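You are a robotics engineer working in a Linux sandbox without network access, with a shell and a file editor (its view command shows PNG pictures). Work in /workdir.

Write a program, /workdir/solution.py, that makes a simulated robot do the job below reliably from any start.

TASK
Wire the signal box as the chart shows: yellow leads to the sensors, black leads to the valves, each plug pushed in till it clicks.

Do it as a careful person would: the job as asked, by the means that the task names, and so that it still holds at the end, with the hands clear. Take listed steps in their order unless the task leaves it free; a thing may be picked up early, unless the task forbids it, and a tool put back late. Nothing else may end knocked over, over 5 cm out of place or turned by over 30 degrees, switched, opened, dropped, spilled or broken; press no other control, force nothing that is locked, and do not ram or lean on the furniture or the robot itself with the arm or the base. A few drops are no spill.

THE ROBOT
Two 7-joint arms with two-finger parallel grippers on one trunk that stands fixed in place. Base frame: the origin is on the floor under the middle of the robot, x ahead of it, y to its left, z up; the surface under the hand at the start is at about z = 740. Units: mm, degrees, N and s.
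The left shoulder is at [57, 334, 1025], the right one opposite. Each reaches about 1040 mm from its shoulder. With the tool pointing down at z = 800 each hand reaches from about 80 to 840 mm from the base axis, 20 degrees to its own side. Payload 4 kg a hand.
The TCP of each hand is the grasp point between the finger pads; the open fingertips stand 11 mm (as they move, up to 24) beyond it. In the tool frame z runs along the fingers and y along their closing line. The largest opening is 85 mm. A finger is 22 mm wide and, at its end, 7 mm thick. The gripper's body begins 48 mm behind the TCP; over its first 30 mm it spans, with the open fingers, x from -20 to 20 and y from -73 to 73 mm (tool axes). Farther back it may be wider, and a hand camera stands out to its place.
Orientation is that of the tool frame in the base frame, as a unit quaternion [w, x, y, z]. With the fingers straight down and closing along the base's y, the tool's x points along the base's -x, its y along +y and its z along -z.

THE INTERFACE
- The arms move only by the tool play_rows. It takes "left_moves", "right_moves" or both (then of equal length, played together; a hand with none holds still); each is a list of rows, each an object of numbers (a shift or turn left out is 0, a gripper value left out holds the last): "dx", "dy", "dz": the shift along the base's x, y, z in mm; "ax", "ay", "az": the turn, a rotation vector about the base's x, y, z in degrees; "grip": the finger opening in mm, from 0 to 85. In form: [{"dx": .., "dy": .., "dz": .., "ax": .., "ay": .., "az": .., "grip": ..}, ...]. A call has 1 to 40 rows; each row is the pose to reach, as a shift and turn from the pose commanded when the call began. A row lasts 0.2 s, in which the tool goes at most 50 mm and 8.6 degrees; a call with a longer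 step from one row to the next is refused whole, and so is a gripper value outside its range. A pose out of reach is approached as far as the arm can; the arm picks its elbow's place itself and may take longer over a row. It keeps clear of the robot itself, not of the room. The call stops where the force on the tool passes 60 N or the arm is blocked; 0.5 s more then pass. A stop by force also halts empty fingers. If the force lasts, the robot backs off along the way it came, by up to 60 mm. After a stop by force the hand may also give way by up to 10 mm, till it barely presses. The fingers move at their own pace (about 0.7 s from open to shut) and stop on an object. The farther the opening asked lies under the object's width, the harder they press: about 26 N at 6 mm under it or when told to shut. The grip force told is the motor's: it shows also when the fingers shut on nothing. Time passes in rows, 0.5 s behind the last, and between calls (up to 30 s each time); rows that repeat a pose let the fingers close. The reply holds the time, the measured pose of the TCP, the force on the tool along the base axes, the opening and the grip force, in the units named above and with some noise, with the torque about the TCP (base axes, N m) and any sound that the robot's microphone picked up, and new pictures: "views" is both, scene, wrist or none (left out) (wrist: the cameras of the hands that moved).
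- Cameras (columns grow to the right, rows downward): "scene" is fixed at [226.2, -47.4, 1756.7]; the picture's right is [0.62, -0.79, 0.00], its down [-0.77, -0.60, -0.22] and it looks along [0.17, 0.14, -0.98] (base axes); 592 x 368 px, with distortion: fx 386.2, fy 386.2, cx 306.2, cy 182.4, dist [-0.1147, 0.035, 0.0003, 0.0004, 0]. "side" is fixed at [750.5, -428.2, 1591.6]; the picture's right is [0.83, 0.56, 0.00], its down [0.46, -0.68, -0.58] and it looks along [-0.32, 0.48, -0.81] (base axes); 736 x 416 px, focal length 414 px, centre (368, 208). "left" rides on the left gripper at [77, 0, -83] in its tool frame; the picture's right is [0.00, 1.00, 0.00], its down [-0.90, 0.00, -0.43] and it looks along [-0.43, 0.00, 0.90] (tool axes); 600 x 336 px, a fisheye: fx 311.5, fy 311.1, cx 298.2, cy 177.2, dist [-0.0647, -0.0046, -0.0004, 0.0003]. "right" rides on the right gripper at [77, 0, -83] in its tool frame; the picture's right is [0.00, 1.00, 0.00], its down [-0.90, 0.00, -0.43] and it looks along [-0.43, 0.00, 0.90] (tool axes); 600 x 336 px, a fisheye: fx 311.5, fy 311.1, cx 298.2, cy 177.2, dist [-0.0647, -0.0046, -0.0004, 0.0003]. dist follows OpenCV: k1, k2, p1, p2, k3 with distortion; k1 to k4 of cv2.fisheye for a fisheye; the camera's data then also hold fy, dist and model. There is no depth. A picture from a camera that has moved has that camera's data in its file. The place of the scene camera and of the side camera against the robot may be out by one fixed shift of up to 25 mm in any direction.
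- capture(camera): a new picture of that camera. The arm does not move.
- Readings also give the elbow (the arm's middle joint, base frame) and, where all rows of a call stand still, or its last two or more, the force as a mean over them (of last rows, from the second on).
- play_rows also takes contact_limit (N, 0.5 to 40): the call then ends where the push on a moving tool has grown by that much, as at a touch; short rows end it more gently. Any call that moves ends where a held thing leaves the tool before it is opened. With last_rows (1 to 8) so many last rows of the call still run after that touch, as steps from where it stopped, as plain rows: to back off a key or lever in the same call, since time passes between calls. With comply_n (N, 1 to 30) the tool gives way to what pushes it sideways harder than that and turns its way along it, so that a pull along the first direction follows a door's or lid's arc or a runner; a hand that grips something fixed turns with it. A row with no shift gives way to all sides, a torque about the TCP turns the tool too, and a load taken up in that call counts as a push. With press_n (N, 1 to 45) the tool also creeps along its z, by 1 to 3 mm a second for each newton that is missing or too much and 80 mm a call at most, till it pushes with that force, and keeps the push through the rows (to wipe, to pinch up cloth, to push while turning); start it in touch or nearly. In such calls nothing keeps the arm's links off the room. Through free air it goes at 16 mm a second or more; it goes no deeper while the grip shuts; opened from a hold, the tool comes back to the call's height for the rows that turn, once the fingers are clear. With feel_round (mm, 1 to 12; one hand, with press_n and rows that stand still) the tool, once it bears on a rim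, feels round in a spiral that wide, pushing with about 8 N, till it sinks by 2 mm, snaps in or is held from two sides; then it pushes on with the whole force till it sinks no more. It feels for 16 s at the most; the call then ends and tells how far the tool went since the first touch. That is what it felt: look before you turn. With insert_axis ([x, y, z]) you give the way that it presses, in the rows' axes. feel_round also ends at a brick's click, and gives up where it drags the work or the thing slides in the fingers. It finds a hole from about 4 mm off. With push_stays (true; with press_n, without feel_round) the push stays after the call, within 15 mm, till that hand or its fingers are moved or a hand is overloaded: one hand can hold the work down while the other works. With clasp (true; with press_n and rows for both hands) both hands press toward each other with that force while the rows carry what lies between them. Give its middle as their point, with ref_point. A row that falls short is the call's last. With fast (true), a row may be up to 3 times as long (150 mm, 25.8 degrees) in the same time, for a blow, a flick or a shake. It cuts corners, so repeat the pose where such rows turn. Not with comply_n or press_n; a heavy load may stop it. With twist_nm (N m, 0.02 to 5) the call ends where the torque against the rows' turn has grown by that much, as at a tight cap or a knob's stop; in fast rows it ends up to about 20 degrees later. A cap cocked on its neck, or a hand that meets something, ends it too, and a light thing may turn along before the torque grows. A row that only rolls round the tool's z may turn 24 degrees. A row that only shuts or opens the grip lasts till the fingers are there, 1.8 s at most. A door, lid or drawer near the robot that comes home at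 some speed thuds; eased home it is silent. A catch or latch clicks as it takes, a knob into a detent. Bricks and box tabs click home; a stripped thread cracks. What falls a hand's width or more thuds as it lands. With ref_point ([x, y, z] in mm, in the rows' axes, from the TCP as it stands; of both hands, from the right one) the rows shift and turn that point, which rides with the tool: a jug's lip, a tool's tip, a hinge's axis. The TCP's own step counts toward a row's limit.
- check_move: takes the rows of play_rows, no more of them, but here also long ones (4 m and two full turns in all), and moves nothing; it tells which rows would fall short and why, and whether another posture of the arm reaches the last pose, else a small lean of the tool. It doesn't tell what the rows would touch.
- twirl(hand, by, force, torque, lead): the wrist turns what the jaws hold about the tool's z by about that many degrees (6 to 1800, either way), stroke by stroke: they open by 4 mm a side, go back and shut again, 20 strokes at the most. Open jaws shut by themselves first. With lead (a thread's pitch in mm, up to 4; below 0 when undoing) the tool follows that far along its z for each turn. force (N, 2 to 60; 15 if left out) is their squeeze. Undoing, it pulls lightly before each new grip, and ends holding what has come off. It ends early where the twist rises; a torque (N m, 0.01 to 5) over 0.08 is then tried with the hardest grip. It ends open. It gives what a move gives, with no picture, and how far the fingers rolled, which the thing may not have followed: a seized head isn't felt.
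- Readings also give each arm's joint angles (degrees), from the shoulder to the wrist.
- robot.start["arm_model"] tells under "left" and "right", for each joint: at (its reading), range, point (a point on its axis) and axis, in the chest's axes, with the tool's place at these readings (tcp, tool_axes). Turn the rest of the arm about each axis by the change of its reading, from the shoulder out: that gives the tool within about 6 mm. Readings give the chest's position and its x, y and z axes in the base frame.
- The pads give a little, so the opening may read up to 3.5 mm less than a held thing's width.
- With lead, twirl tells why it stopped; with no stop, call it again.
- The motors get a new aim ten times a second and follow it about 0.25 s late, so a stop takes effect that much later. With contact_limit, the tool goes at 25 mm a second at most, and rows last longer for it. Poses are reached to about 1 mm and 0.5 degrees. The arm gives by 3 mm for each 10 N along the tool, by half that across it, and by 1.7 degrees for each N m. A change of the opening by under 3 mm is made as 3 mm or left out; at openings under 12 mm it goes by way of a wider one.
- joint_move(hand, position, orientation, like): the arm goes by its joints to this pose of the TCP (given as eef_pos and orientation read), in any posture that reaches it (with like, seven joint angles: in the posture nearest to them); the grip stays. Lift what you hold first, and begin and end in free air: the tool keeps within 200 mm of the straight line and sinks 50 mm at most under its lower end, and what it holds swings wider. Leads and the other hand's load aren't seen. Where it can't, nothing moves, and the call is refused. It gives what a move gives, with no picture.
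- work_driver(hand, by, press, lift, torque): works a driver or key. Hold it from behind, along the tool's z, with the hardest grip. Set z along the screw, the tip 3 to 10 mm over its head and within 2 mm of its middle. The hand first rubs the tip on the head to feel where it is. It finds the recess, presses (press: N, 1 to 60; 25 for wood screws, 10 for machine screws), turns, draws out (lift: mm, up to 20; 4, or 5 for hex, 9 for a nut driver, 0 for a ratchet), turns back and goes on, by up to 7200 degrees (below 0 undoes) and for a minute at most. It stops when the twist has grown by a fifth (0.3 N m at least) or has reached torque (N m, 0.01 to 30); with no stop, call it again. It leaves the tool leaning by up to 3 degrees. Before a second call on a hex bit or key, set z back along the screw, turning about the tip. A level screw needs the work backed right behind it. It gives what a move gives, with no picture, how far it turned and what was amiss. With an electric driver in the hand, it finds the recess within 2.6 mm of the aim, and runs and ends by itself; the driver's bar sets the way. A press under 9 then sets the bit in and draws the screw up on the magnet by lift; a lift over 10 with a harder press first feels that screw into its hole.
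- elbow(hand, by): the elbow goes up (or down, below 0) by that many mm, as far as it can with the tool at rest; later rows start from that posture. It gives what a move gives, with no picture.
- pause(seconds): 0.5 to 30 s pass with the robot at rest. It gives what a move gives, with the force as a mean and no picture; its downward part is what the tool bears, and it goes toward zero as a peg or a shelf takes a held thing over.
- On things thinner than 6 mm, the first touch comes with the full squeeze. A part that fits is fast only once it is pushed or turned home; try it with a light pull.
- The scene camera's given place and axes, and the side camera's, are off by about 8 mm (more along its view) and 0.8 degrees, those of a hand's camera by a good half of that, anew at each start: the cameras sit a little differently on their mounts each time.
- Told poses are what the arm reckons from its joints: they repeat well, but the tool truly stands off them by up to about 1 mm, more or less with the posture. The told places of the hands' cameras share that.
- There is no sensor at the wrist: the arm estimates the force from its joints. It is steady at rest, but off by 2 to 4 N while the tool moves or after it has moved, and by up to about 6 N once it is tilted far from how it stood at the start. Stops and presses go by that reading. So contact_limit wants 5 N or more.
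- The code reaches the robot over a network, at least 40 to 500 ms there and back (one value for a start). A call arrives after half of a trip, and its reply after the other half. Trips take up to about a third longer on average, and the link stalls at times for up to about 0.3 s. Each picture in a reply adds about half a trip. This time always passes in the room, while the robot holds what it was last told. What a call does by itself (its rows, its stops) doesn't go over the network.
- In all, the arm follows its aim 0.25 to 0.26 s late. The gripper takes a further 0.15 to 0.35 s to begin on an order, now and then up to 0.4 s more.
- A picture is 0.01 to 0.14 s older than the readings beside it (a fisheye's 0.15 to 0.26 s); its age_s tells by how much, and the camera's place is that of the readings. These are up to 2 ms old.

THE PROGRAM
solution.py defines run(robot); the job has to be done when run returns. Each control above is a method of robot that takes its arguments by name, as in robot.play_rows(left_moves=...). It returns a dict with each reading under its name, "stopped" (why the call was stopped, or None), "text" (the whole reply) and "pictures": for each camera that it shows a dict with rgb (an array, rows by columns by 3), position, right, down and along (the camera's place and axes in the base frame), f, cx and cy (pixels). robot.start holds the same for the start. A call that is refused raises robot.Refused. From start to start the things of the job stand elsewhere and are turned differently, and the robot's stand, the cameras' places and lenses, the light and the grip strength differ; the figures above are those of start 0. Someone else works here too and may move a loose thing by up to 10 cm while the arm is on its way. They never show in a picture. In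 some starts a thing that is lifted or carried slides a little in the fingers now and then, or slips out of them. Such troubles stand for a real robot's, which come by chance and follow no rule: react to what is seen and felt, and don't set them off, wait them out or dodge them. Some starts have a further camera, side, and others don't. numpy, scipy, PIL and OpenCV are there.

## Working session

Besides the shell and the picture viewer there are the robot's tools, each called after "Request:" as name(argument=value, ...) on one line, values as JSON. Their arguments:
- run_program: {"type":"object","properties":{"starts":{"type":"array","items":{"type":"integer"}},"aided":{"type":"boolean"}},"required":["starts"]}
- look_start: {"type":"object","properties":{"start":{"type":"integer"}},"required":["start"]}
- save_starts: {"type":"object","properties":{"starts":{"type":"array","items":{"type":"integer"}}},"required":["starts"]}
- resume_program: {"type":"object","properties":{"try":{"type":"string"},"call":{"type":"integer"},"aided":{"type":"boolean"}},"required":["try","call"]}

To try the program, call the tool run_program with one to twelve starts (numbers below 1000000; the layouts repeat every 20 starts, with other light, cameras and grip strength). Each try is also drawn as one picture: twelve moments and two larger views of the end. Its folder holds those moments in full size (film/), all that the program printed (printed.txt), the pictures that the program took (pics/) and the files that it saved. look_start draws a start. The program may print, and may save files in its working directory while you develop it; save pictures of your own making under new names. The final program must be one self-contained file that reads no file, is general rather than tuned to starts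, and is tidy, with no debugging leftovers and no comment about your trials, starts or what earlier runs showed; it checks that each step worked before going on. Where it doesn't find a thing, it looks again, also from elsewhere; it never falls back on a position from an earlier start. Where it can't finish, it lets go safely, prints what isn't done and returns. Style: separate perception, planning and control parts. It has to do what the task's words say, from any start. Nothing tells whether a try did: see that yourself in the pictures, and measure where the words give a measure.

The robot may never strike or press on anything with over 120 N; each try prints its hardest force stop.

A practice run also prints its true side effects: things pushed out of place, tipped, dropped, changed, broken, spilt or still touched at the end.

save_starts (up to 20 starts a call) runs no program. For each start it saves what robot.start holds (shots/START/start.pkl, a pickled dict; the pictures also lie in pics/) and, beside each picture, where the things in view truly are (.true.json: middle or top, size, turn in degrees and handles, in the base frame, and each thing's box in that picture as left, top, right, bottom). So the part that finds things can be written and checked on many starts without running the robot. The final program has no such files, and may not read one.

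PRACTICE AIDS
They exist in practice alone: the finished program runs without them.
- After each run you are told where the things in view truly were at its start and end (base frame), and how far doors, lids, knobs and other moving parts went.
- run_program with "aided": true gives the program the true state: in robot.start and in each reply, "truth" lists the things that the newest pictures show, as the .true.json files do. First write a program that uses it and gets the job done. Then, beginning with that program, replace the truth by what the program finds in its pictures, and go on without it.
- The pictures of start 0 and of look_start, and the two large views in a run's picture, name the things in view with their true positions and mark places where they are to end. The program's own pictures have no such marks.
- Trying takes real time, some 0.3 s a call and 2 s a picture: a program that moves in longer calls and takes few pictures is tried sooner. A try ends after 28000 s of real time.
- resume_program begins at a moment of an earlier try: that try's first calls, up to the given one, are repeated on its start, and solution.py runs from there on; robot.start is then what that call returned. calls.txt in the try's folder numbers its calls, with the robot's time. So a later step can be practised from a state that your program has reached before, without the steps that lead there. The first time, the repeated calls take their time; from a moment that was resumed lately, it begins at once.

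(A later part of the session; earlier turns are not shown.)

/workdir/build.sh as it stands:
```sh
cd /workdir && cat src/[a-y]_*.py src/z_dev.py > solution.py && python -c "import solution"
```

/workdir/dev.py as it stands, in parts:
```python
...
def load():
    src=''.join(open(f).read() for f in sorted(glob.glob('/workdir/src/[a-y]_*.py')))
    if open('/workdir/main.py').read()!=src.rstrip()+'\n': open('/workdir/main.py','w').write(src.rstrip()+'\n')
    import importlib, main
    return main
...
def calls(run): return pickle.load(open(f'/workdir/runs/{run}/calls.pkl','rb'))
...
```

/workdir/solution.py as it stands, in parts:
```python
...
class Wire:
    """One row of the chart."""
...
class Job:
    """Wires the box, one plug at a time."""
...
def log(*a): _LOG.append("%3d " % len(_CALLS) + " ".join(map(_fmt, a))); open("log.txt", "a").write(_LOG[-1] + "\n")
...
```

```bash
cd /workdir && tail -c +29001 src/f_ctrl.py; cat src/z_dev.py; cat t48.py; cat cv.py; cat dev.py
```

```text
# ---- development only ----
import pickle, traceback, os
_LOG = []; _CALLS = []; _NOTES = []
def _fmt(x):
    if isinstance(x, np.ndarray): return "[" + " ".join("%.1f" % v for v in x.ravel()) + "]"
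    if isinstance(x, (float, np.floating)): return "%.2f" % x
    return str(x)
def log(*a): _LOG.append("%3d " % len(_CALLS) + " ".join(map(_fmt, a))); open("log.txt", "a").write(_LOG[-1] + "\n")
def _plain(x):
    if isinstance(x, View):
        return dict(kind="View", png=cv2.imencode(".png", x.rgb.astype(np.uint8))[1], focal=x.focal, middle=x.middle, lens=x.lens, told_axes=x.told_axes,
                    pose=_plain(x.pose), opening=x.opening, axes=x.axes, position=x.position, rail=_plain(x.rail))
    if hasattr(x, "__dataclass_fields__"): return dict(kind=type(x).__name__, **{k: _plain(getattr(x, k)) for k in x.__dataclass_fields__})
    if isinstance(x, dict): return {k: _plain(v) for k, v in x.items()}
    if isinstance(x, (list, tuple)): return type(x)(_plain(v) for v in x)
    return x
def note(tag, **k):
    with open("notes.pkl", "ab") as f: pickle.dump(dict(tag=tag, call=len(_CALLS), truths=[c.get("truth") for c in _CALLS[-4:]], **_plain(k)), f)
class _Rec:
    def __init__(s, r): s.r = r; s.start = r.start; s.Refused = r.Refused
    def __getattr__(s, n):
        def f(**k):
            out = getattr(s.r, n)(**k)
            _CALLS.append({a: b for a, b in out.items() if a not in ("pictures", "arm_model")}); _CALLS[-1]["args"] = k
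            if out.get("stopped"): log("stopped", out["stopped"])
            if out.get("heard") and str(out["heard"]) != "snap": log("HEARD", out["heard"])
            return out
        return f
_run = run
def run(robot):
    try: _run(_Rec(robot))
    except Exception: log(traceback.format_exc()); print(traceback.format_exc()[-600:])
    pickle.dump(_CALLS, open("calls.pkl", "wb"))
    print("time", _CALLS[-1].get("time"), "snaps", sum("SEATED" in l for l in _LOG), "blocked", sum("BLOCKED" in l for l in _LOG), "pops", sum("HEARD" in l for l in _LOG), "troubles", sum("TROUBLE" in l for l in _LOG))
# replay whole runs with the present pairing; compare with the recorded leads and re-plan the recorded grasps
from dev import *
import time,os
cv2.setNumThreads(1); M.log=lambda *a:None
W=[M.Wire('yellow',s) for s in((0,5),(1,7),(2,4),(3,6))]+[M.Wire('black',s) for s in((9,11),(10,12),(8,13))]
os.makedirs('tmp/rp',exist_ok=True)
for r in sys.argv[1:]:
    r,*lim=r.split(':'); lim=int(lim[0]) if lim else 9999
    L=[l.split() for l in open(f'runs/{r}/log.txt') if l.split()[0].isdigit()]; PP={c:[M.Pairing()] for c in M.COLOURS}; last=None; keep=[]
    for n in notes(r,['survey']):
        if n['call']>lim: break
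        V=n['views']; rail=V[0].rail; S=n['seated']; t0=time.time(); acts=[l for l in L if last is not None and last<=int(l[0])<n['call']]; last=n['call']
        for st in [a for a in acts if a[1] in('STEP','AFTER')]:
            txt=' '.join(st); pos=np.array(txt[txt.index('[')+1:txt.index(']')].split(),float); col='yellow' if 'yellow' in st else 'black'; sock=int(st[st.index('to')+1])
            ps=[p for q in PP[col] for l in q.leads for p in l.loose]; p=min(ps,key=lambda p:np.linalg.norm(rail.local(p.centre)[:2]-pos),default=None)
            took=any(a[1]=='SEATED' for a in acts)
            for q in PP[col]:
                for l in q.leads:
                    if p in l.plugs: l.plugs=tuple((rail.seated(sock) if took else p) if e is p else e for e in l.plugs); l.handled=True
        out=[]; allleads=[]
        for c in M.COLOURS:
            if not(M.SOCKETS_OF[c]-S or len(PP[c])>1): continue
            old=PP[c]
            for nv,md in((4,5),(8,11),(12,11)):
                PP[c]=M.find_pairings(M.BenchMap(V[:nv],S),c,S,old); Ld=M.likeliest_leads(PP[c]); ok=sum(l.doubt<md for l in Ld)==len(M.DEVICES[c])
                if ok or nv>=len(V): break
            key=lambda l:np.array(sorted(rail.local(p.centre)[1::-1].tolist() for p in l.plugs))
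            same=lambda l:any(min(abs(key(l)-k).max() for k in(key(o),key(o)[::-1]))<9 for o in n['leads'])
            out+=['| %s%d%s'%(c[0],nv,'' if ok else '?')]+['%s%.0f%s'%('' if l.loose else 'f',l.doubt,' NEW%s'%key(l).round().tolist() if l.loose and not same(l) else '') for l in Ld]+[[round(PP[c][0].merit-q.merit) for q in PP[c][1:3]]]
            if len(Ld)<len(M.DEVICES[c]): out+=['MISSING']
            if M.misplaced(Ld,W,S): out+=['MISPLACED',M.misplaced(Ld,W,S)]
            allleads+=Ld
        keep.append((n['call'],allleads)); print(r[9:],n['call'],len(V),*out,'%.0fs'%(time.time()-t0),flush=True)
    pickle.dump(keep,open(f'tmp/rp/{r}.pkl','wb'))
from dev import *
# cv.py run:call,call ...  close views and clutter maps, with what the planner now makes of them
import collections,time
M.log=lambda *a:None
def show(n,r):
    st=pickle.load(open('shots/%d/start.pkl'%(int(r.split('start')[1])%20),'rb')); RR=[M.Reach(st,h) for h in M.HANDS]
    V=n['views']; tug=n['tag']=='tug'; p=n['plug'] if tug else (n['seen'] or n['guess']); rail=V[0].rail
    R=RR[n.get('hand','right')=='right']; t0=time.time()
    about=n["lead"][10] if tug else p.centre
    b=M.BenchMap(V,n['seated'],about,210 if tug else 110)
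    if not tug: p=M.find_again(b,n['colour'],n['guess']) or p
    cable,tint=M.follow_cable(b,n['colour'],n['lead'],p)
    C=M.Clutter(b,p,cable); W=120 if tug else 75; S=132/W
    yaw=M.bearing(n['lead'][6]-n['lead'][20]) if tug else p.yaw; ref=M.Plug(about,yaw)
    A,L=np.meshgrid(np.arange(W,-W,-1/S),np.arange(W,-W,-1/S),indexing='ij'); P=ref.point(A,L)
    out=[(255*(v.sample(v.rgb,P)/255)**.7)[...,::-1].astype(np.uint8).copy() for v in V[:3:2]]
    px=lambda Q:((W-((Q-about)@ref.axes)[...,1::-1])*S).round().astype(np.int32)
    if tug:
        G=list(M.pulling_grips(R,rail,C,p,cable,tint)); cost,pull=M.choose_pull(R,RR,rail,C,G,p,n.get('socket',11)); g=pull and pull[1]
        marks=[(g.way[0],g.opening),(g.pose,g.opening),(pull[2],g.opening)] if pull else []
        txt='%.1f g%.1f'%(cost,g.cost) if g else 'none'
    else:
        g=M.choose_grasp(R,rail,C,p,cable,tint,n['socket']); txt='%.1f p%d sc%.2f'%(g.cost,g.hold.pitch if g.hold else 99,p.score)
        marks=[(g.way[0],g.opening),(g.way[-1],g.opening),(g.pose,g.opening if g.pose is g.way[-1] else M.COMB_OPENING)] if g.hold else []
    for hang in (True,False):
        h=C.heights(P,hang); im=cv2.applyColorMap((h*6).clip(0,255).astype(np.uint8),cv2.COLORMAP_JET); im[h<.5]=255
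        for q in px(cable)[::3]: cv2.circle(im,tuple(q.tolist()),1,(0,0,0),-1)
        for s in(1,-1):
            cv2.polylines(im,[px(p.point(np.array(M.PLUG_SHAPE[0]),s*np.array(M.PLUG_SHAPE[1])))],False,(0,0,0))
            for (m,o),col in zip(marks,((0,160,0),(255,0,255),(0,0,255))): k=o/2; cv2.polylines(im,[px(m.place(np.c_[[-11,11,11,-11.],s*np.array([k,k,k+7.5,k+7.5]),[24]*4]))],True,col)
        cv2.putText(im,r.split('start')[1]+':%d'%n['call'] if hang else txt,(3,15),0,.5,(0,0,0),1); out.append(im)
    print(r,n['call'],n['tag'],txt,'%.1fs'%(time.time()-t0))
    return out
if __name__=='__main__':
    ims=[]
    for a in sys.argv[1:]:
        r,cs=a.split(':'); cs=range(*map(int,cs.split('-'))) if '-' in cs else [int(c) for c in cs.split(',')]
        for n in notes(r,['close','tug'],cs): ims+=show(n,r)
    grid(ims,8 if len(ims)>16 else 4)
import sys, glob, types, pickle, numpy as np, cv2
def load():
    src=''.join(open(f).read() for f in sorted(glob.glob('/workdir/src/[a-y]_*.py')))
    if open('/workdir/main.py').read()!=src.rstrip()+'\n': open('/workdir/main.py','w').write(src.rstrip()+'\n')
    import importlib, main
    return main
M=load()
from scipy.spatial.transform import Rotation as Rot
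def qR(q): return Rot.from_quat([q[1],q[2],q[3],q[0]]).as_matrix()
def mount0(start,h):
    p=start['pictures'][h]; A=np.array([p['right'],p['down'],p['along']])
    return np.array([0,0,0,*(A@(np.array(p['position'])-start[h+'_eef_pos']))])
def dataset(s):
    d=pickle.load(open(f'/workdir/runs/006_start{s}/data.pkl','rb')); st=pickle.load(open(f'/workdir/shots/{s}/start.pkl','rb'))
    m={h:mount0(st,h) for h in M.HANDS}
    rail,sc=M.locate_rail([M.View(st['pictures'][h],np.array(st[h+'_eef_pos']),qR(st[h+'_orientation']),85,m[h]) for h in M.HANDS])
    V=[M.View(x['pic'],np.array(x['pos']),qR(x['quat']),85,m[x['hand']]) for x in d['data']]
    rails={}
    for h in M.HANDS:
        r,mm,n=M.calibrate([v for v,x in zip(V,d['data']) if x['hand']==h and x['tag'] in('cal','label')],rail,m[h])
        rails[h]=r
        for v,x in zip(V,d['data']):
            if x['hand']==h: v.place(mm,r)
        print(s,h,round(float(sc),2),n,np.round(r.origin,2),round(r.yaw,2),np.round(np.degrees(mm[:3]),2),np.round(mm[3:]-m[h][3:],2))
    return V,rails,d['data']
def draw(views,plugs,paths=(),extra=None):
    ims={c:M.BenchMap(views,c,6.5) for c in M.COLOURS}
    y,k=ims['yellow'].tint,ims['black'].tint
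    im=np.dstack([255*(1-np.maximum(y,k)),255*(1-k)-40*y*(1-k),255*(1-k)-20*y*(1-k)]); im[~ims['yellow'].seen]=200
    im=im.astype(np.uint8); b=ims['yellow']
    for p in plugs:
        a,t=b.cell(p.point(np.array([0,35.])))[:,::-1].astype(int)
        cv2.line(im,tuple(a),tuple(t),(0,0,255),1); cv2.putText(im,'%.2f'%p.score,tuple(a+[8,0]),0,.4,(255,0,0),1)
    for i,q in enumerate(paths):
        cv2.polylines(im,[q[:,::-1].round().astype(np.int32)],False,[(0,0,255),(0,160,0),(255,0,0),(255,0,255)][i%4],1)
    return im
def thaw(x):
    if isinstance(x,dict):
        k=x.get('kind'); d={a:thaw(b) for a,b in x.items() if a!='kind'}
        if k=='View':
            v=M.View.__new__(M.View); v.__dict__.update(d); v.rgb=cv2.imdecode(d['png'],1).astype(np.float32); return v
        if k: return getattr(M,k)(**{a:b for a,b in d.items() if a in getattr(M,k).__dataclass_fields__})
        return d
    if isinstance(x,(list,tuple)): return type(x)(thaw(v) for v in x)
    return x
def notes(run,tag=None,calls=None):
    with open(f'/workdir/runs/{run}/notes.pkl','rb') as f:
        while True:
            try: n=pickle.load(f)
            except EOFError: return
            if (tag is None or n['tag'] in tag) and (calls is None or n['call'] in calls):
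                t=n.pop('truths'); n=thaw(n); n['truths']=t; yield n
def calls(run): return pickle.load(open(f'/workdir/runs/{run}/calls.pkl','rb'))
def topview(views,x0=-330,half=400,h=6.5):
    a,l=np.meshgrid(np.arange(10,x0,-1.),np.arange(half,-half,-1.),indexing='ij'); tot=0;W=1e-12
    for v in views:
        P=v.rail.point(a,l,h-42); r=v.position-P; w=(200*r[...,2]/(r**2).sum(-1))**16*v.sample(v.sharp,P)
        tot=tot+w[...,None]*v.sample(v.balanced,P); W=W+w
    return np.clip(tot/W[...,None]*[185,150,110],0,255)[...,::-1].astype(np.uint8).copy()
def grid(ims,cols):
    H=max(i.shape[0] for i in ims); W=max(i.shape[1] for i in ims); rows=(len(ims)+cols-1)//cols
    o=np.zeros((H*rows,W*cols,3),np.uint8)
    for k,i in enumerate(ims):
        r,c=divmod(k,cols); o[r*H:r*H+i.shape[0],c*W:c*W+i.shape[1]]=i
    cv2.imwrite('/workdir/tmp/a.png',o)
def true_plug(truths,near,maxd=15):
    best=None
    for T in truths[::-1]:
        for t in T or []:
            if 'plug' in t['name']:
                d=np.linalg.norm(np.array(t['centre'])-near)
                if d<maxd and (best is None or d<best[0]-1e-9): best=(d,t)
        if best: return best[1]
def crop(v,p,S=3.0,hw=45,hh=62,model=True,gamma=.7,more=()):
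    c=v.project(p.centre).round().astype(int); x0,y0=c[0]-hw,c[1]-hh
    im=cv2.getRectSubPix(v.rgb,(2*hw+1,2*hh+1),(float(c[0]),float(c[1])))[...,::-1]
    im=cv2.resize(255*(im/255)**gamma,None,fx=S,fy=S,interpolation=cv2.INTER_CUBIC).clip(0,255).astype(np.uint8)
    for q,col in ([(p,(0,0,255))] if model else [])+list(more):
        t=np.linspace(0,2*np.pi,17)
        for s,r in((26.5,1.75),(17.5,6),(11.5,6.5),(-11.5,6.5),(-21.5,3)):
            for u in (v.project(q.point(s,r*np.cos(t),r*np.sin(t)))-[x0,y0]+.5)*S-.5: cv2.circle(im,tuple(u.round().astype(int)),1,col,-1)
    return im[::-1,::-1].copy()
def drawleads(views,leads,x0=-330,half=450,label=''):
    im=topview(views,x0,half); r=views[0].rail
    def px(P): q=r.local(P); return np.stack([half-q[...,1],10-q[...,0]],-1).round().astype(np.int32)
    for i,l in enumerate(leads):
        col=[(0,0,255),(0,160,0),(255,0,0),(255,0,255),(255,255,0),(0,100,255),(255,255,255)][i%7]
        for u in px(l.cable)[::2]: cv2.circle(im,tuple(u.tolist()),1,col,-1)
        for p in l.plugs:
            a,b=px(p.point(np.array([0,30.]))); cv2.line(im,tuple(a.tolist()),tuple(b.tolist()),col,1)
        cv2.putText(im,'%.0f'%l.doubt,tuple(px(l.cable[len(l.cable)//2]).tolist()),0,.45,col,1)
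    cv2.putText(im,label,(3,im.shape[0]-5),0,.5,(0,0,0),1)
    return im
```

```bash
cd /workdir && cp -r src src_v6 && export OMP_NUM_THREADS=1 OPENBLAS_NUM_THREADS=1 && sh build.sh && cat > tmp/hack.py <<'EOF'

_prepare, _take = Job.prepare, Job.take_step
def _prep(self):
    _prepare(self); self.true_wires = self.wires
    swap = {(0, 5): (0, 7), (1, 7): (1, 5), (9, 11): (9, 12), (10, 12): (10, 11)}
    self.wires = [Wire(w.colour, swap.get(w.sockets, w.sockets)) for w in self.wires]
def _step(self):
    if len(self.seated) >= 13 and self.wires is not self.true_wires and len(self.seated) == 14:
        log("SWITCH"); self.wires = self.true_wires
    return _take(self)
Job.prepare, Job.take_step = _prep, _step
EOF
cat tmp/hack.py >> solution.py && python -c "import solution"; (python t48.py 015_start24 015_start25 015_start32 016_start44 016_start39 017_start3008 017_start11013 017_start12007 > tmp/replay1.txt 2>&1 &)
```

```text
(no output)
```

Request:
run_program(starts=[1,3], aided=true)

```text
start 1: the program ran to its end; ended at 7724 s after 1880 calls; force stops 0; side effects: none; picture: runs/018_start1/film.png
truly, at the start (base frame, mm): yellow lead middle [467.0, 366.0, 743.0]; yellow plug middle [594.0, 360.0, 746.0], turned -104.0 degrees; yellow plug middle [582.0, 312.0, 746.0], turned -104.0 degrees; yellow lead middle [574.0, 345.0, 744.0]; yellow plug middle [697.0, 321.0, 746.0], turned -115.0 degrees; yellow plug middle [676.0, 275.0, 746.0], turned -115.0 degrees; yellow lead middle [523.0, 208.0, 743.0]; yellow plug middle [642.0, 164.0, 746.0], turned -122.0 degrees; yellow plug middle [615.0, 121.0, 746.0], turned -122.0 degrees; yellow lead middle [491.0, 45.0, 743.0]; yellow plug middle [618.0, 49.0, 746.0], turned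 -99.0 degrees; yellow plug middle [609.0, 0.0, 746.0], turned -99.0 degrees; black lead middle [489.0, -71.0, 743.0]; black plug middle [613.0, -47.0, 746.0], turned -91.0 degrees; black plug middle [613.0, -97.0, 746.0], turned -91.0 degrees; black lead middle [564.0, -43.0, 744.0]
truly, at the end (base frame, mm): yellow lead middle [610.0, 244.0, 765.0]; yellow plug middle [717.0, 370.0, 782.0], turned -89.0 degrees; yellow plug middle [717.0, 120.0, 781.0], turned -91.0 degrees; yellow lead middle [620.0, 237.0, 758.0]; yellow plug middle [715.0, 269.0, 782.0], turned -88.0 degrees; yellow plug middle [717.0, 160.0, 782.0], turned -91.0 degrees; yellow lead middle [620.0, 183.0, 759.0]; yellow plug middle [716.0, 320.0, 781.0], turned -90.0 degrees; yellow plug middle [717.0, 40.0, 782.0], turned -91.0 degrees; yellow lead middle [599.0, 143.0, 760.0]; yellow plug middle [717.0, 220.0, 782.0], turned -90.0 degrees; yellow plug middle [716.0, 80.0, 782.0], turned -90.0 degrees; black lead middle [626.0, -191.0, 764.0]; black plug middle [716.0, -269.0, 782.0], turned -94.0 degrees; black plug middle [686.0, -199.0, 747.0], turned 156.0 degrees; black lead middle [587.0, -157.0, 799.0]
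Giving up: something is under the fingers.
Not done: no plug is home in these sockets, counted from the left: [9, 10, 12]
time 7724.1 snaps 26 blocked 30 pops 18 troubles 26

start 3: the program ran to its end; ended at 2194 s after 643 calls; force stops 0; side effects: none; picture: runs/018_start3/film.png
truly, at the start (base frame, mm): yellow lead middle [554.0, 223.0, 743.0]; yellow plug middle [678.0, 247.0, 746.0], turned -91.0 degrees; yellow plug middle [678.0, 197.0, 746.0], turned -91.0 degrees; yellow lead middle [527.0, 155.0, 743.0]; yellow plug middle [653.0, 166.0, 746.0], turned -96.0 degrees; yellow plug middle [647.0, 116.0, 746.0], turned -97.0 degrees; yellow lead middle [523.0, 1.0, 743.0]; yellow plug middle [638.0, 55.0, 746.0], turned -76.0 degrees; yellow plug middle [650.0, 6.0, 746.0], turned -76.0 degrees; yellow lead middle [512.0, -92.0, 743.0]; yellow plug middle [630.0, -46.0, 746.0], turned -80.0 degrees; yellow plug middle [639.0, -96.0, 746.0], turned -80.0 degrees; black lead middle [542.0, -178.0, 743.0]; black plug middle [661.0, -135.0, 746.0], turned -82.0 degrees; black plug middle [668.0, -184.0, 746.0], turned -82.0 degrees; black lead middle [483.0, -315.0, 744.0]
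truly, at the end (base frame, mm): yellow lead middle [612.0, 144.0, 761.0]; yellow plug middle [717.0, 270.0, 782.0], turned -90.0 degrees; yellow plug middle [717.0, 20.0, 782.0], turned -90.0 degrees; yellow lead middle [620.0, 80.0, 765.0]; yellow plug middle [717.0, 220.0, 781.0], turned -90.0 degrees; yellow plug middle [716.0, -59.0, 782.0], turned -93.0 degrees; yellow lead middle [603.0, 38.0, 758.0]; yellow plug middle [717.0, 120.0, 782.0], turned -90.0 degrees; yellow plug middle [716.0, -20.0, 782.0], turned -90.0 degrees; yellow lead middle [596.0, 116.0, 762.0]; yellow plug middle [717.0, 170.0, 782.0], turned -90.0 degrees; yellow plug middle [717.0, 60.0, 782.0], turned -90.0 degrees; black lead middle [597.0, -201.0, 760.0]; black plug middle [717.0, -140.0, 782.0], turned -90.0 degrees; black plug middle [717.0, -250.0, 782.0], turned -90.0 degrees; black lead middle [619.0, -213.0, 766.0]
All leads are wired as the chart shows.
time 2193.8 snaps 18 blocked 3 pops 4 troubles 0
```

```bash
cd /workdir; cat tmp/replay1.txt | grep -E "NEW|MISS|MISP|Trace|Error" | cut -c1-220 | head -40; wc -l tmp/replay1.txt; grep -v -E " (down|width|plan|push|combed) " runs/018_start3/log.txt | cut -c1-170 | tail -90
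```

```text
24 134 8 | y4 f0 f1 5 1 [] | b8 -4 5 7 NEW[[-262.0, -126.0], [-246.0, -133.0]] [3, 13] 23s
44 267 12 | y8 f2 f2 f1 7 [] | b12? -1 -3 [17, 18] MISSING 32s
44 277 12 | y8 6 f1 f1 f1 [] | b12? -4 -1 [3, 10] MISSING 40s
44 297 12 | y8 4 f1 f0 f0 [] | b12? -4 -1 [13, 17] MISSING 41s
163 tmp/replay1.txt
228 survey 8 [] [0, 3, 7, 1, 9, 5, 2] [[], []]
229 STEP yellow [-79.0 225.0] -6.03 to 0 left 0.31
232 grasp 0.00 21.00 -1.00 2.00 from [-0.0 0.0] score 0.87 6.49 -0.00
248 SEATED 0
252 survey 8 [] [-1, 1, 0, 5, 7, 0, 2] [[], []]
253 STEP yellow [-39.0 154.0] -24.03 to 7 left 3.65
256 grasp 8.60 13.00 -1.00 6.00 from [-78.1 5.2] score 0.79 6.50 -0.00
256 BLOCKED there is no room for the fingers
261 TUG left 10.91 4.27 [-67.3 -3.5] [-103.3 182.9] to [-147.3 243.6]
273 survey 8 [] [3, 3, 2, 6, 7, 1, 4] [[], []]
274 STEP yellow [-49.0 151.0] -30.03 to 7 left 3.63
277 grasp 6.06 13.00 -1.00 6.00 from [-78.2 -1.7] score 0.79 6.51 -0.00
282 stopped stopped in row 27 (left hand): the force on the tool changed by as much as was asked; the commanded pose now lies on the row's line, as far along as the tool 
293 SEATED 7
297 survey 8 [] [1, 8, 6, 0, 3, 2, 7] [[], []]
298 STEP black [-26.0 -322.0] -42.03 to 8 right 40.00
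298 BLOCKED no hand can bring the plug to its socket from there
303 TUG right 1.64 0.23 [-35.3 -0.1] [-54.3 -296.9] to [-76.9 -277.1]
315 survey 8 [] [7, 2, 1, 7, 0, 4, 3] [[], []]
316 STEP black [-46.0 -304.0] -48.03 to 8 right 0.98
319 grasp 0.12 21.00 -1.00 4.00 from [-0.0 0.0] score 0.70 6.51 -0.00
333 SEATED 8
339 survey 12 ['black'] [7, -1, 3, 5, 13, 5, 6] [[], []]
340 STEP black [-70.0 -338.0] -54.03 to 13 right 0.32
343 grasp 0.00 21.00 -1.00 2.00 from [-0.0 0.0] score 0.74 6.52 -0.00
357 SEATED 13
361 survey 8 [] [7, 2, 0, 7, 13, 5, 6] [[], []]
362 STEP yellow [-99.0 -3.0] -0.03 to 2 left 1.17
365 grasp 3.37 17.00 -1.00 6.00 from [-0.0 8.0] score 0.84 6.53 -0.00
381 SEATED 2
385 survey 8 [] [-2, 8, 1, 0, 13, 5, 6] [[], []]
386 STEP yellow [-82.0 -23.0] -36.03 to 4 left 2.51
389 grasp 0.04 21.00 -1.00 10.00 from [-0.0 0.0] score 0.85 6.51 -0.00
403 SEATED 4
403 SWITCH
405 gaps {0: 0.0, 5: -0.5, 1: -0.5, 7: 0.0, 2: 0.0, 4: -0.5, 3: 0.0, 6: 0.0, 9: -1.0, 11: -0.5, 10: 0.0, 12: -0.5, 8: -1.0, 13: -0.5}
405 survey 0 [] [-2, 8, 1, 0, 13, 5, 6] [[], []]
405 UNPLUG 0
411 HEARD pop
418 gaps {0: None, 5: 0.0, 1: -0.5, 7: 0.0, 2: 0.0, 4: -0.5, 3: 0.0, 6: 0.0, 9: 0.0, 11: -0.5, 10: -0.5, 12: 0.0, 8: -0.5, 13: -1.0}
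420 survey 4 [] [-1, 0, 5, -1, 13, 5, 6] [[], []]
420 UNPLUG 1
426 HEARD pop
433 gaps {5: -1.0, 1: None, 7: -1.0, 2: 0.0, 4: -0.5, 3: 0.0, 6: -1.0, 9: -0.5, 11: 0.0, 10: -1.0, 12: 0.0, 8: -1.0, 13: 0.5}
435 survey 4 [] [4, -1, 0, -2, 13, 5, 6] [[16], []]
435 UNPLUG 9
441 HEARD pop
448 gaps {5: 0.0, 7: -0.5, 2: 0.0, 4: -0.5, 3: 0.0, 6: 0.0, 9: None, 11: 0.0, 10: -0.5, 12: 0.0, 8: -0.5, 13: 0.0}
454 survey 12 ['black'] [-2, 4, -1, 0, 10, 9, 13] [[], []]
454 UNPLUG 10
460 HEARD pop
467 gaps {5: -0.5, 7: 0.0, 2: 0.0, 4: 0.5, 3: 0.0, 6: 0.0, 11: -0.5, 10: None, 12: -0.5, 8: -1.0, 13: -1.0}
473 survey 12 ['black'] [0, -2, -1, 4, 9, 5, 12] [[], []]
474 STEP yellow [-119.0 299.0] 65.97 to 1 left 0.50
477 grasp 0.00 21.00 -1.00 2.00 from [-0.0 0.0] score 0.81 6.49 -0.00
491 SEATED 1
497 survey 12 [] [0, 0, 1, 7, 3, 11, 9] [[], []]
498 STEP black [-63.0 -102.0] 11.97 to 9 right 0.76
501 grasp 0.96 21.00 -1.00 4.00 from [-0.0 0.0] score 0.79 6.49 -0.00
515 SEATED 9
521 survey 12 ['black'] [5, 0, 1, 0, 5, 12, 9] [[], [19]]
522 STEP yellow [-65.0 290.0] 35.97 to 0 left 0.31
525 grasp 4.13 21.00 -4.50 2.00 from [-0.0 15.0] score 0.75 6.50 -0.00
539 SEATED 0
545 survey 12 ['black'] [5, 0, 1, 0, 14, 10, 7] [[], []]
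546 STEP black [-77.0 23.0] 47.97 to 10 right 0.61
549 grasp 4.28 13.00 -1.00 4.00 from [-30.5 -0.3] score 0.59 6.49 -0.00
565 SEATED 10
567 gaps {0: -1.0, 5: -1.0, 1: 0.0, 7: -1.0, 2: 0.0, 4: 0.5, 3: 0.0, 6: -1.0, 9: -1.5, 11: 0.5, 10: 0.0, 12: 0.0, 8: -1.5, 13: -1.0}
567 survey 0 [] [5, 0, 1, 0, 14, 10, 7] [[], []]
568 AGAIN 4 0.50 left
573 pressed [-1.1 0.1 1.1] [-15.5 1.2 3.8]
578 AGAIN 11 0.50 right
583 pressed [-0.0 -0.1 1.1] [-15.3 -0.6 2.9]
589 gaps {0: -0.5, 5: 0.0, 1: 0.0, 7: 0.0, 2: 0.5, 4: 0.0, 3: 0.0, 6: 0.0, 9: -1.0, 11: -1.0, 10: -1.0, 12: -0.5, 8: 0.0, 13: -1.0}
589 survey 0 [] [5, 0, 1, 0, 14, 10, 7] [[], []]
590 AGAIN 2 0.50 left
595 pressed [0.6 0.4 0.5] [-11.4 3.6 5.0]
601 gaps {0: 0.0, 5: 1.0, 1: 1.0, 7: -1.0, 2: 0.5, 4: 1.0, 3: 1.0, 6: -1.0, 9: -1.5, 11: -1.0, 10: 0.0, 12: 0.5, 8: -1.0, 13: -0.5}
601 survey 0 [] [5, 0, 1, 0, 14, 10, 7] [[], []]
602 AGAIN 1 1.00 left
607 pressed [-0.2 -0.1 0.4] [-13.0 -0.7 3.5]
611 AGAIN 3 1.00 left
616 pressed [-0.1 0.2 0.7] [-13.5 1.6 6.2]
620 AGAIN 5 1.00 left
625 pressed [-0.3 0.4 0.7] [-15.7 3.6 4.9]
630 AGAIN 12 0.50 right
635 pressed [-0.5 -0.0 0.6] [-15.6 -1.1 2.4]
641 gaps {0: -1.5, 5: 0.0, 1: -1.0, 7: 0.0, 2: -1.0, 4: 0.0, 3: -0.5, 6: 0.0, 9: -0.5, 11: -0.5, 10: -1.0, 12: -0.5, 8: -0.5, 13: -1.0}
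641 survey 0 [] [5, 0, 1, 0, 14, 10, 7] [[], []]
```

```bash
cd /workdir && grep -v -E " (down|width|plan|combed) " runs/018_start1/log.txt | cut -c1-150 | awk '/SWITCH/{f=1} f' | head -150
```

```text
397 SWITCH
398 HEARD pop
399 gaps {0: 0.0, 5: -1.0, 1: 0.0, 7: -1.0, 2: 0.5, 4: 0.0, 3: -1.0, 6: -1.0, 9: -1.0, 11: 0.5, 10: -0.5, 12: -0.5, 8: -1.0, 13: None}
405 survey 12 ['black'] [-2, -1, 3, 0, 17, -3, 22] [[], [1, 2]]
405 UNPLUG 0
411 HEARD pop
418 gaps {0: None, 5: -0.5, 1: 0.0, 7: -0.5, 2: 0.5, 4: 0.0, 3: -0.5, 6: -0.5, 9: -1.0, 11: 1.5, 10: 0.5, 12: 0.5, 8: -1.0}
424 survey 12 ['black'] [1, -1, -3, 2, -2, 17, 15] [[], [13, 16]]
424 UNPLUG 1
430 HEARD pop
437 gaps {5: -1.0, 1: None, 7: -1.0, 2: 1.0, 4: 0.5, 3: -0.5, 6: -1.0, 9: 0.0, 11: 0.0, 10: 0.5, 12: 0.5, 8: -1.0}
443 survey 12 ['black'] [-3, 1, -1, -3, -2, 17, 15] [[], [8, 16]]
443 UNPLUG 9
449 HEARD pop
456 gaps {5: 0.0, 7: -0.5, 2: 0.0, 4: -0.5, 3: -0.5, 6: -0.5, 9: None, 11: 0.0, 10: -1.0, 12: 0.0, 8: -1.0}
462 survey 12 ['black'] [0, 0, -2, -4, 17, -3, 11] [[], [20]]
462 UNPLUG 10
468 HEARD pop
475 gaps {5: 0.5, 7: 0.0, 2: 0.0, 4: 0.0, 3: -0.5, 6: 0.5, 11: 0.0, 10: None, 12: -0.5, 8: 0.0}
481 survey 12 [] [-4, -2, -2, -1, 9, -3, 10] [[], [10, 15]]
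482 STEP yellow [-66.0 327.0] 53.99 to 1 left 0.33
485 grasp 0.00 21.00 -1.00 2.00 from [-0.0 0.0] score 0.89 6.51 -0.00
495 push 0 offset [5.5 -0.0 3.2] short -0.02 force [-8.6 -0.3 0.0] 0 snap
499 SEATED 1
503 survey 8 [] [0, 4, -2, 1, -3, 11, 9] [[], [12]]
504 STEP yellow [-52.0 274.0] 41.99 to 0 left 0.36
507 grasp 6.06 17.00 -1.00 37.43 from [-8.3 23.0] score 0.53 14.78 -31.43
513 TROUBLE something is under the fingers
519 survey 12 ['yellow', 'black'] [14, 0, 4, 0, 9, -2, 11] [[11, 11], [17]]
520 STEP black [-29.0 -74.0] 17.99 to 9 right 2.50
523 grasp 3.40 21.00 -4.50 14.00 from [-0.0 0.0] score 0.83 6.51 -0.00
533 push 0 offset [6.3 -0.6 2.2] short -0.93 force [-9.3 -1.9 -1.0] 0 snap
537 SEATED 9
543 survey 12 [] [0, 4, 7, -1, 9, -5, 11] [[20], [15]]
544 STEP black [-71.0 -74.0] 41.99 to 10 right 1.11
547 grasp 6.15 9.00 -1.00 4.00 from [-72.0 -1.5] score 0.75 6.51 -0.00
559 push 0 offset [6.2 -0.7 2.9] short -0.41 force [-10.4 -2.1 -0.0] 0 snap
563 SEATED 10
569 survey 12 ['black'] [2, -1, 9, 0, 1, 17, 12] [[19], [12, 13]]
570 STEP yellow [-40.0 254.0] 47.99 to 0 left 1.77
573 grasp 12.55 17.00 -8.00 30.27 from [-9.0 8.0] score 0.78 20.00 -34.27
573 BLOCKED there is no room for the fingers
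578 TROUBLE the plug cannot be pulled anywhere
584 survey 12 ['yellow', 'black'] [0, 1, 3, 16, 17, 15, 2] [[7, 15], [12, 18]]
585 STEP black [-16.0 -223.0] 17.99 to 13 right 5.70
588 grasp 20.04 13.00 -1.00 18.00 from [-57.4 -32.8] score 0.73 6.50 -0.00
588 BLOCKED there is no room for the fingers
593 TUG right 10.57 7.08 [-110.0 12.1] [-126.9 -244.9] to [-210.3 -316.6]
599 TROUBLE something is under the fingers
605 survey 12 ['black'] [2, 0, 11, -1, 1, 12, 16] [[], [9, 12]]
605 AFTER FAILURE yellow [-38.0 256.0] 47.99 to 0
611 TUG left 17.62 4.20 [-87.2 5.4] [-133.4 199.9] to [-160.1 213.6]
625 survey 12 ['black'] [0, 2, 6, -1, 11, 0, 17] [[16, 20], [8, 18]]
626 STEP yellow [-60.0 255.0] 23.99 to 0 left 0.36
629 grasp 9.81 13.00 -1.00 26.83 from [-43.7 -24.9] score 0.59 17.44 -26.83
638 TROUBLE the fingers do not shut on the right thing
644 survey 12 ['black'] [1, 2, -1, 5, 17, 0, 15] [[], [10, 18]]
645 STEP yellow [-36.0 290.0] 47.99 to 0 left 3.48
648 grasp 10.56 13.00 -1.00 36.64 from [-53.5 19.6] score 0.53 14.82 -28.64
653 stopped stopped in row 20 (left hand): the force on the tool changed by as much as was asked; the commanded pose now lies on the row's line, as fa
657 TROUBLE the fingers do not shut on the right thing
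663 survey 12 ['black'] [-1, -1, 10, -2, -1, 16, 21] [[], [4, 15]]
664 STEP yellow [-16.0 310.0] 53.99 to 0 left 40.00
664 BLOCKED no hand can bring the plug to its socket from there
669 TUG left 30.64 19.49 [-69.1 5.3] [-66.6 256.0] to [-100.9 189.0]
683 survey 12 ['black'] [-1, 9, -1, 0, 13, 20, 1] [[], [5, 13]]
683 AFTER FAILURE yellow [-61.0 264.0] 65.99 to 0
689 TUG left 7.04 0.38 [-44.4 -0.0] [-82.1 224.3] to [-106.2 180.5]
703 survey 12 ['black'] [-1, 0, 10, -2, 20, 14, -1] [[], [5, 14]]
704 STEP yellow [-81.0 217.0] 53.99 to 0 left 0.36
707 grasp 0.00 21.00 -1.00 2.00 from [-0.0 0.0] score 0.88 6.50 -0.00
717 push 0 offset [5.6 -0.4 4.3] short -0.19 force [-9.2 -0.3 -0.6] 0 snap
721 SEATED 0
727 survey 12 ['black'] [-1, 0, 10, -2, 1, 20, 13] [[], [5, 14]]
728 STEP black [-16.0 -224.0] 17.99 to 13 right 5.70
731 grasp 16.66 13.00 -1.00 20.00 from [-77.7 -18.1] score 0.70 6.50 -0.00
731 BLOCKED there is no room for the fingers
736 TUG right 7.50 5.10 [-88.7 11.4] [-106.0 -240.6] to [-190.0 -311.6]
743 TROUBLE the fingers do not shut on the right thing
749 survey 12 ['black'] [-1, 0, 10, -2, -1, 22, 19] [[], [3, 14]]
749 AFTER FAILURE black [-18.0 -224.0] 17.99 to 13
755 TUG right 15.07 2.45 [-36.3 61.8] [-73.1 -178.0] to [-114.4 -206.1]
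762 TROUBLE the fingers do not shut on the right thing
768 survey 12 ['black'] [-1, 0, 10, -2, 0, 19, 24] [[], [1, 13]]
768 UNPLUG 8
774 HEARD pop
781 gaps {0: 0.0, 5: 0.5, 1: 3.5, 7: 0.0, 2: 2.0, 4: 1.0, 3: 0.0, 6: 0.0, 9: 0.0, 11: 0.5, 10: -0.5, 12: -0.5, 8: None}
783 gaps {0: 0.0, 5: -1.0, 1: 3.5, 7: -1.5, 2: 1.0, 4: -0.5, 3: 0.0, 6: -1.0, 9: -1.0, 11: 0.5, 10: 0.0, 12: 0.5}
784 AGAIN 1 3.50 left
789 HEARD pop
793 push 0 offset [3.3 0.1 2.0] short 0.84 force [-11.8 0.4 0.4] 0 snap
799 gaps {0: 0.0, 5: -1.0, 1: 1.0, 7: -1.0, 2: 1.0, 4: 0.0, 3: -0.5, 6: -1.0, 9: -1.5, 11: 0.5, 10: 0.0, 12: 0.5}
805 survey 12 ['black'] [-1, 0, 10, -2, 3, 17, -2] [[], [9, 17]]
806 STEP black [-64.0 -26.0] 17.99 to 8 right 2.79
809 grasp 0.01 21.00 -1.00 10.00 from [-0.0 0.0] score 0.87 6.50 -0.00
819 push 0 offset [6.4 -0.7 3.0] short -0.98 force [-10.8 -3.3 -0.1] 0 snap
823 SEATED 8
829 survey 12 ['black'] [-1, 0, 10, -2, 0, 14, 20] [[], [5, 14]]
830 STEP black [-27.0 -239.0] -0.01 to 13 right 0.56
833 grasp 10.68 13.00 -1.00 2.00 from [-77.3 -13.0] score 0.63 6.52 -0.00
833 BLOCKED there is no room for the fingers
838 TUG right 9.58 5.80 [-81.3 10.6] [-109.7 -235.1] to [-170.0 -327.1]
845 TROUBLE the fingers do not shut on the right thing
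851 survey 12 ['black'] [-1, 0, 10, -2, 19, 12, 1] [[], [6, 13]]
851 AFTER FAILURE black [-28.0 -233.0] 11.99 to 13
857 TUG right 9.50 3.06 [-163.8 50.8] [-197.9 -207.7] to [-256.8 -161.3]
862 stopped stopped in row 8 (right hand): the force on the tool changed by as much as was asked; the commanded pose now lies on the row's line, as fa
871 survey 12 ['black'] [-1, 0, 10, -2, 12, 18, 0] [[], [7, 12]]
872 STEP black [-27.0 -234.0] -0.01 to 13 right 0.56
875 grasp 9.79 13.00 -1.00 4.00 from [-76.8 -7.9] score 0.75 6.51 0.00
875 BLOCKED there is no room for the fingers
880 TUG right 13.82 7.02 [-149.4 41.7] [-186.3 -213.4] to [-255.4 -243.1]
885 stopped stopped in row 9 (right hand): the force on the tool changed by as much as was asked; the commanded pose now lies on the row's line, as fa
894 survey 12 ['black'] [-1, 0, 10, -2, 11, 17, 1] [[], [11, 14]]
894 AFTER FAILURE black [-27.0 -233.0] 11.99 to 13
900 TUG right 11.28 7.32 [-113.2 23.0] [-145.1 -228.7] to [-202.9 -323.1]
907 TROUBLE the fingers do not shut on the right thing
913 survey 12 ['black'] [-1, 0, 10, -2, 10, 17, 0] [[], [12, 15]]
914 STEP black [-27.0 -234.0] 11.99 to 13 right 0.56
917 grasp 9.95 13.00 -1.00 4.00 from [-76.4 -10.8] score 0.75 6.50 -0.00
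922 stopped stopped in row 17 (right hand): the force on the tool changed by as much as was asked; the commanded pose now lies on the row's line, as f
926 TROUBLE the fingers do not shut on the right thing
932 survey 12 ['black'] [-1, 0, 10, -2, 20, 6, 22] [[], [3, 6]]
933 STEP black [-15.0 -226.0] 11.99 to 13 right 3.45
936 grasp 94.90 17.00 -8.00 20.00 from [0.0 0.0] score 0.68 6.51 0.00
936 BLOCKED there is no room for the fingers
941 TUG right 9.32 4.70 [-157.5 49.8] [-184.1 -224.6] to [-259.1 -224.9]
946 stopped stopped in row 16 (right hand): the force on the tool changed by as much as was asked; the commanded pose now lies on the row's line, as f
955 survey 12 ['black'] [-1, 0, 10, -2, 5, 23, 22] [[], [2, 7]]
955 AFTER FAILURE black [-18.0 -225.0] 17.99 to 13
961 TUG right 3.69 1.68 [-107.3 17.7] [-126.8 -236.3] to [-228.9 -277.2]
966 stopped stopped in row 10 (right hand): the force on the tool changed by as much as was asked; the commanded pose now lies on the row's line, as f
975 survey 12 ['black'] [-1, 0, 10, -2, 23, 23, 8] [[], [2, 9]]
975 AFTER FAILURE black [-21.0 -233.0] 11.99 to 13
981 TUG right 8.74 4.55 [-54.5 20.4] [-79.7 -223.5] to [-147.6 -310.0]
986 stopped stopped in row 12 (right hand): the force on the tool changed by as much as was asked; the commanded pose now lies on the row's line, as f
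995 survey 12 ['black'] [-1, 0, 10, -2, 5, 22, 17] [[], [3, 11]]
996 STEP black [-22.0 -231.0] 5.99 to 13 right 0.61
999 grasp 10.46 13.00 -1.00 10.00 from [-71.7 1.2] score 0.72 6.51 -0.00
1004 stopped stopped in row 18 (right hand): the force on the tool changed by as much as was asked; the commanded pose now lies on the row's line, as 
1008 TROUBLE the fingers do not shut on the right thing
1014 survey 12 ['black'] [-1, 0, 10, -2, 23, 11, 16] [[], [2, 4]]
1014 UNPLUG 8
1020 HEARD pop
1027 gaps {0: 0.0, 5: -0.5, 1: 0.5, 7: -0.5, 2: 0.5, 4: -0.5, 3: -0.5, 6: 0.0, 9: 0.0, 11: 1.0, 10: 0.0, 12: 2.5, 8: None}
1033 survey 12 ['black'] [-1, 0, 10, -2, 20, 10, 17] [[], [5, 9]]
1033 UNPLUG 9
1039 HEARD pop
1046 gaps {0: 0.5, 5: 0.5, 1: 1.0, 7: 0.5, 2: 1.0, 4: -0.5, 3: -0.5, 6: 0.5, 9: None, 11: 1.5, 10: 0.5, 12: 3.0}
1048 gaps {0: 0.0, 5: 0.5, 1: 1.0, 7: 0.0, 2: 2.0, 4: 1.0, 3: 1.0, 6: 0.0, 11: 1.0, 10: 0.0, 12: 2.5}
```

```bash
cd /workdir && grep -v -E " (plan) " runs/018_start1/log.txt | cut -c1-150 | awk '/SWITCH/{exit} 1' | tail -48; ls runs/018_start1 runs/018_start1/pics | head -20; ls runs/018_start1/pics | wc -l; du -sh runs/018_start1; df -h /workdir | tail -1
```

```text
250 combed [0.3 -0.1 -0.2] [-0.7 1.0 0.7]
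251 width 12.80 [27.7]
256 push 0 offset [0.3 0.2 1.2] short 6.60 force [-11.8 2.1 0.5] 0 snap
260 SEATED 5
262 survey 4 [] [-2, -1, 3, 0, -1, 0, -3] [[], []]
263 STEP yellow [-175.0 334.0] 77.99 to 1 left 0.33
266 grasp 0.00 21.00 -1.00 2.00 from [-0.0 0.0] score 0.86 6.51 -0.00
269 down [0.5 0.3 0.2] [1.4 0.8 -1.9] 21.20
270 width 12.80 [27.7]
276 push 0 offset [6.1 0.1 2.7] short -0.34 force [-10.3 -0.4 -1.2] 0 snap
280 SEATED 1
282 survey 4 [] [-2, -1, 3, 0, 3, 0, 1] [[], []]
283 STEP black [-17.0 -94.0] -6.01 to 13 right 2.50
286 grasp 5.61 13.00 -1.00 14.00 from [-30.2 -1.1] score 0.81 6.52 -0.00
289 down [0.3 -0.2 0.1] [0.3 0.0 0.8] 12.80
291 stopped stopped in row 9 (right hand): the force on the tool changed by as much as was asked; the commanded pose now lies on the row's line, as fa
291 combed [-13.4 2.2 -0.3] [-1.4 -0.7 0.9]
292 width 12.80 [28.3]
298 push 0 offset [7.7 -0.9 3.9] short -1.68 force [-10.1 -2.2 0.1] 0 snap
302 SEATED 13
308 survey 12 ['black'] [-2, -1, 3, 0, -5, 11, 5] [[], []]
309 STEP black [-38.0 -44.0] 29.99 to 8 right 2.85
312 grasp 0.03 21.00 -1.00 10.00 from [-0.0 0.0] score 0.84 6.50 -0.00
315 down [0.6 0.1 -0.0] [-0.9 0.6 0.6] 21.20
316 width 12.80 [27.8]
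322 push 0 offset [7.2 -1.0 2.9] short -1.34 force [-9.0 -3.3 -0.1] 0 snap
326 SEATED 8
332 survey 12 [] [-2, -1, 3, 0, 8, 10, -6] [[], []]
333 STEP black [-97.0 -204.0] 5.99 to 9 right 1.59
336 grasp 7.42 21.00 -8.00 2.00 from [-0.0 23.0] score 0.76 6.50 -0.00
336 BLOCKED there is no room for the fingers
341 TUG right 9.60 1.48 [-109.7 4.2] [-207.4 -216.0] to [-225.8 -169.5]
344 down [0.2 0.5 0.3] [-0.8 1.2 0.9] 13.20
345 width 3.20 [27.4]
355 survey 12 ['black'] [-2, -1, 3, 0, 5, 16, -4] [[], [15]]
356 STEP black [-117.0 -194.0] -12.01 to 9 right 1.59
359 grasp 0.76 21.00 -4.50 8.00 from [-0.0 0.0] score 0.85 6.50 -0.00
362 down [0.4 -0.2 -0.3] [-0.3 0.0 0.3] 21.60
363 width 12.80 [27.8]
369 push 0 offset [6.9 -0.7 3.1] short -1.41 force [-9.3 -3.6 0.2] 0 snap
373 SEATED 9
379 survey 12 ['black'] [-2, -1, 3, 0, -4, 15, 4] [[], []]
380 STEP black [-95.0 -258.0] -36.01 to 12 right 0.56
383 grasp 2.00 21.00 -4.50 2.00 from [0.0 0.0] score 0.69 6.50 0.00
386 down [1.0 -0.7 -0.0] [0.2 -0.3 1.5] 21.20
387 width 12.80 [28.2]
393 push 0 offset [5.7 -0.5 3.3] short -0.38 force [-10.3 -2.8 1.4] 0 snap
397 SEATED 12
runs/018_start1:
calls.pkl
calls.txt
film
film.png
log.txt
notes.pkl
pics
printed.txt
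solution.py

runs/018_start1/pics:
000_left.json
000_left.png
000_right.json
000_right.png
000_scene.json
000_scene.png
000_side.json
000_side.png
2866
816M	runs/018_start1
/dev/vda        252G  9.6G   72G  12% /
```

```bash
cd /workdir && cat sv.py; cut -c1-140 tmp/replay1.txt | awk '{print}' | sed -n 1,163p | awk '{n[$1]++; t=$NF; sub("s","",t); s[$1]+=t} END{for(k in n) print k,n[k],s[k]}'; ps aux | head -20; nproc
```

```text
from dev import *
# sv.py cols run:call,call[:centre] ...   (top views of surveys with the leads found)
ims=[]
for a in sys.argv[2:]:
  run,cs,*rest=a.split(':'); cs=range(*map(int,cs.split('-'))) if '-' in cs else [int(c) for c in cs.split(',')]
  for n in notes(run,['survey'],cs):
    im=drawleads(n['views'][:8],n['leads'],-360,450)
    if rest: mid=int(rest[0]); im=im[:,max(450-mid-250,0):450-mid+250].copy()
    cv2.putText(im,run.split('start')[1]+':%d'%n['call'],(3,im.shape[0]-5),0,.5,(0,255,255),1); ims.append(im)
grid(ims,int(sys.argv[1]))
24 17 299
25 17 199
32 16 251
39 19 235
44 30 725
3008 23 358
11013 21 368
12007 20 689
USER       PID %CPU %MEM    VSZ   RSS TTY      STAT START   TIME COMMAND
root         1  0.4  0.3  66816 14132 ?        S<Ll 06:11   3:42 /process_api --firecracker-init --addr 0.0.0.0:2024 --max-ws-buffer-size 32768 --block-local-connections --log-vsock-port 5002 --control-vsock-port 5001 --listen-vsock-port 2024 --tcp-readiness-only --auth-required
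root         2  0.0  0.0      0     0 ?        S    06:11   0:00 [kthreadd]
root         3  0.0  0.0      0     0 ?        S    06:11   0:00 [pool_workqueue_release]
root         4  0.0  0.0      0     0 ?        I<   06:11   0:00 [kworker/R-rcu_gp]
root         5  0.0  0.0      0     0 ?        I<   06:11   0:00 [kworker/R-sync_wq]
root         6  0.0  0.0      0     0 ?        I<   06:11   0:00 [kworker/R-kvfree_rcu_reclaim]
root         7  0.0  0.0      0     0 ?        I<   06:11   0:00 [kworker/R-slub_flushwq]
root         8  0.0  0.0      0     0 ?        I<   06:11   0:00 [kworker/R-netns]
root        10  0.0  0.0      0     0 ?        I<   06:11   0:00 [kworker/0:0H-kblockd]
root        13  0.0  0.0      0     0 ?        I<   06:11   0:00 [kworker/R-mm_percpu_wq]
root        14  0.0  0.0      0     0 ?        S    06:11   0:00 [ksoftirqd/0]
root        15  0.0  0.0      0     0 ?        I    06:11   0:04 [rcu_preempt]
root        16  0.0  0.0      0     0 ?        S    06:11   0:00 [rcu_exp_par_gp_kthread_worker/0]
root        17  0.0  0.0      0     0 ?        S    06:11   0:00 [rcu_exp_gp_kthread_worker]
root        18  0.0  0.0      0     0 ?        S    06:11   0:00 [migration/0]
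root        19  0.0  0.0      0     0 ?        I<   06:11   0:00 [kworker/R-vmap_drain]
root        20  0.0  0.0      0     0 ?        I<   06:11   0:00 [kworker/R-vmap_drain_helpers]
root        21  0.0  0.0      0     0 ?        S    06:11   0:00 [cpuhp/0]
root        22  0.0  0.0      0     0 ?        S    06:11   0:00 [cpuhp/1]
2
```

```bash
cd /workdir && export OMP_NUM_THREADS=1 OPENBLAS_NUM_THREADS=1 && python sv.py 3 018_start1:282,308,332,355,379,405,727,851,1014:-150; python - <<'EOF'
import pickle
C=pickle.load(open('/workdir/runs/018_start1/calls.pkl','rb'))
import numpy as np
for i in range(386,400):
    c=C[i]; a=c['args']
    print(i+1,c['time'],np.round(c['right_eef_pos']),c['right_width'],np.round(c['right_wrist_force'],1),c.get('heard'),{k:(len(v) if isinstance(v,list) else v) for k,v in a.items()})
EOF
```

```text
387 1402.9 [ 634. -218.  766.] 12.8 [ 0.2 -0.3  1.4] None {'right_moves': 7}
388 1404.8 [ 627. -210.  784.] 12.8 [-0.8  0.  -1.4] None {'right_moves': 5}
389 1408.5 [ 688. -210.  802.] 12.8 [-0.8 -1.6 -0.7] None {'right_moves': 14}
390 1410.5 [ 696. -210.  801.] 12.8 [-1.9  0.2 -1.1] None {'right_moves': 6}
391 1412.8 [ 703. -210.  801.] 12.8 [-10.7  -2.3   1.6] None {'right_moves': 7}
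392 1414.7 [ 705. -210.  802.] 12.8 [-13.8  -2.1   1.9] None {'right_moves': 5}
393 1416.4 [ 710. -210.  801.] 12.8 [-12.4  -2.9   0.3] snap {'right_moves': 4}
394 1418.0 [ 710. -211.  801.] 12.8 [-0.3 -0.4 -5.6] None {'right_moves': 4}
395 1421.2 [ 709. -211.  801.] 22.4 [-1.9 -0.9  0.2] None {'right_moves': 6}
396 1422.6 [ 710. -211.  820.] 22.4 [-1.5 -0.7 -1.9] None {'right_moves': 3}
397 1424.9 [ 709. -212.  862.] 34.8 [-4.5 -2.4 -5.9] None {'right_moves': 7}
398 1428.4 [716. -55. 857.] 84.8 [-0.8  0.3 -0.8] pop {'left_moves': 13, 'right_moves': 13, 'views': 'wrist'}
399 1431.0 [ 716. -250.  853.] 84.8 [0.5 0.6 0.2] None {'left_moves': 7, 'right_moves': 7, 'views': 'wrist'}
400 1437.3 [601. -61. 941.] 84.8 [ 0.1  0.  -1.3] None {'left_moves': 8, 'right_moves': 8, 'views': 'wrist'}
```

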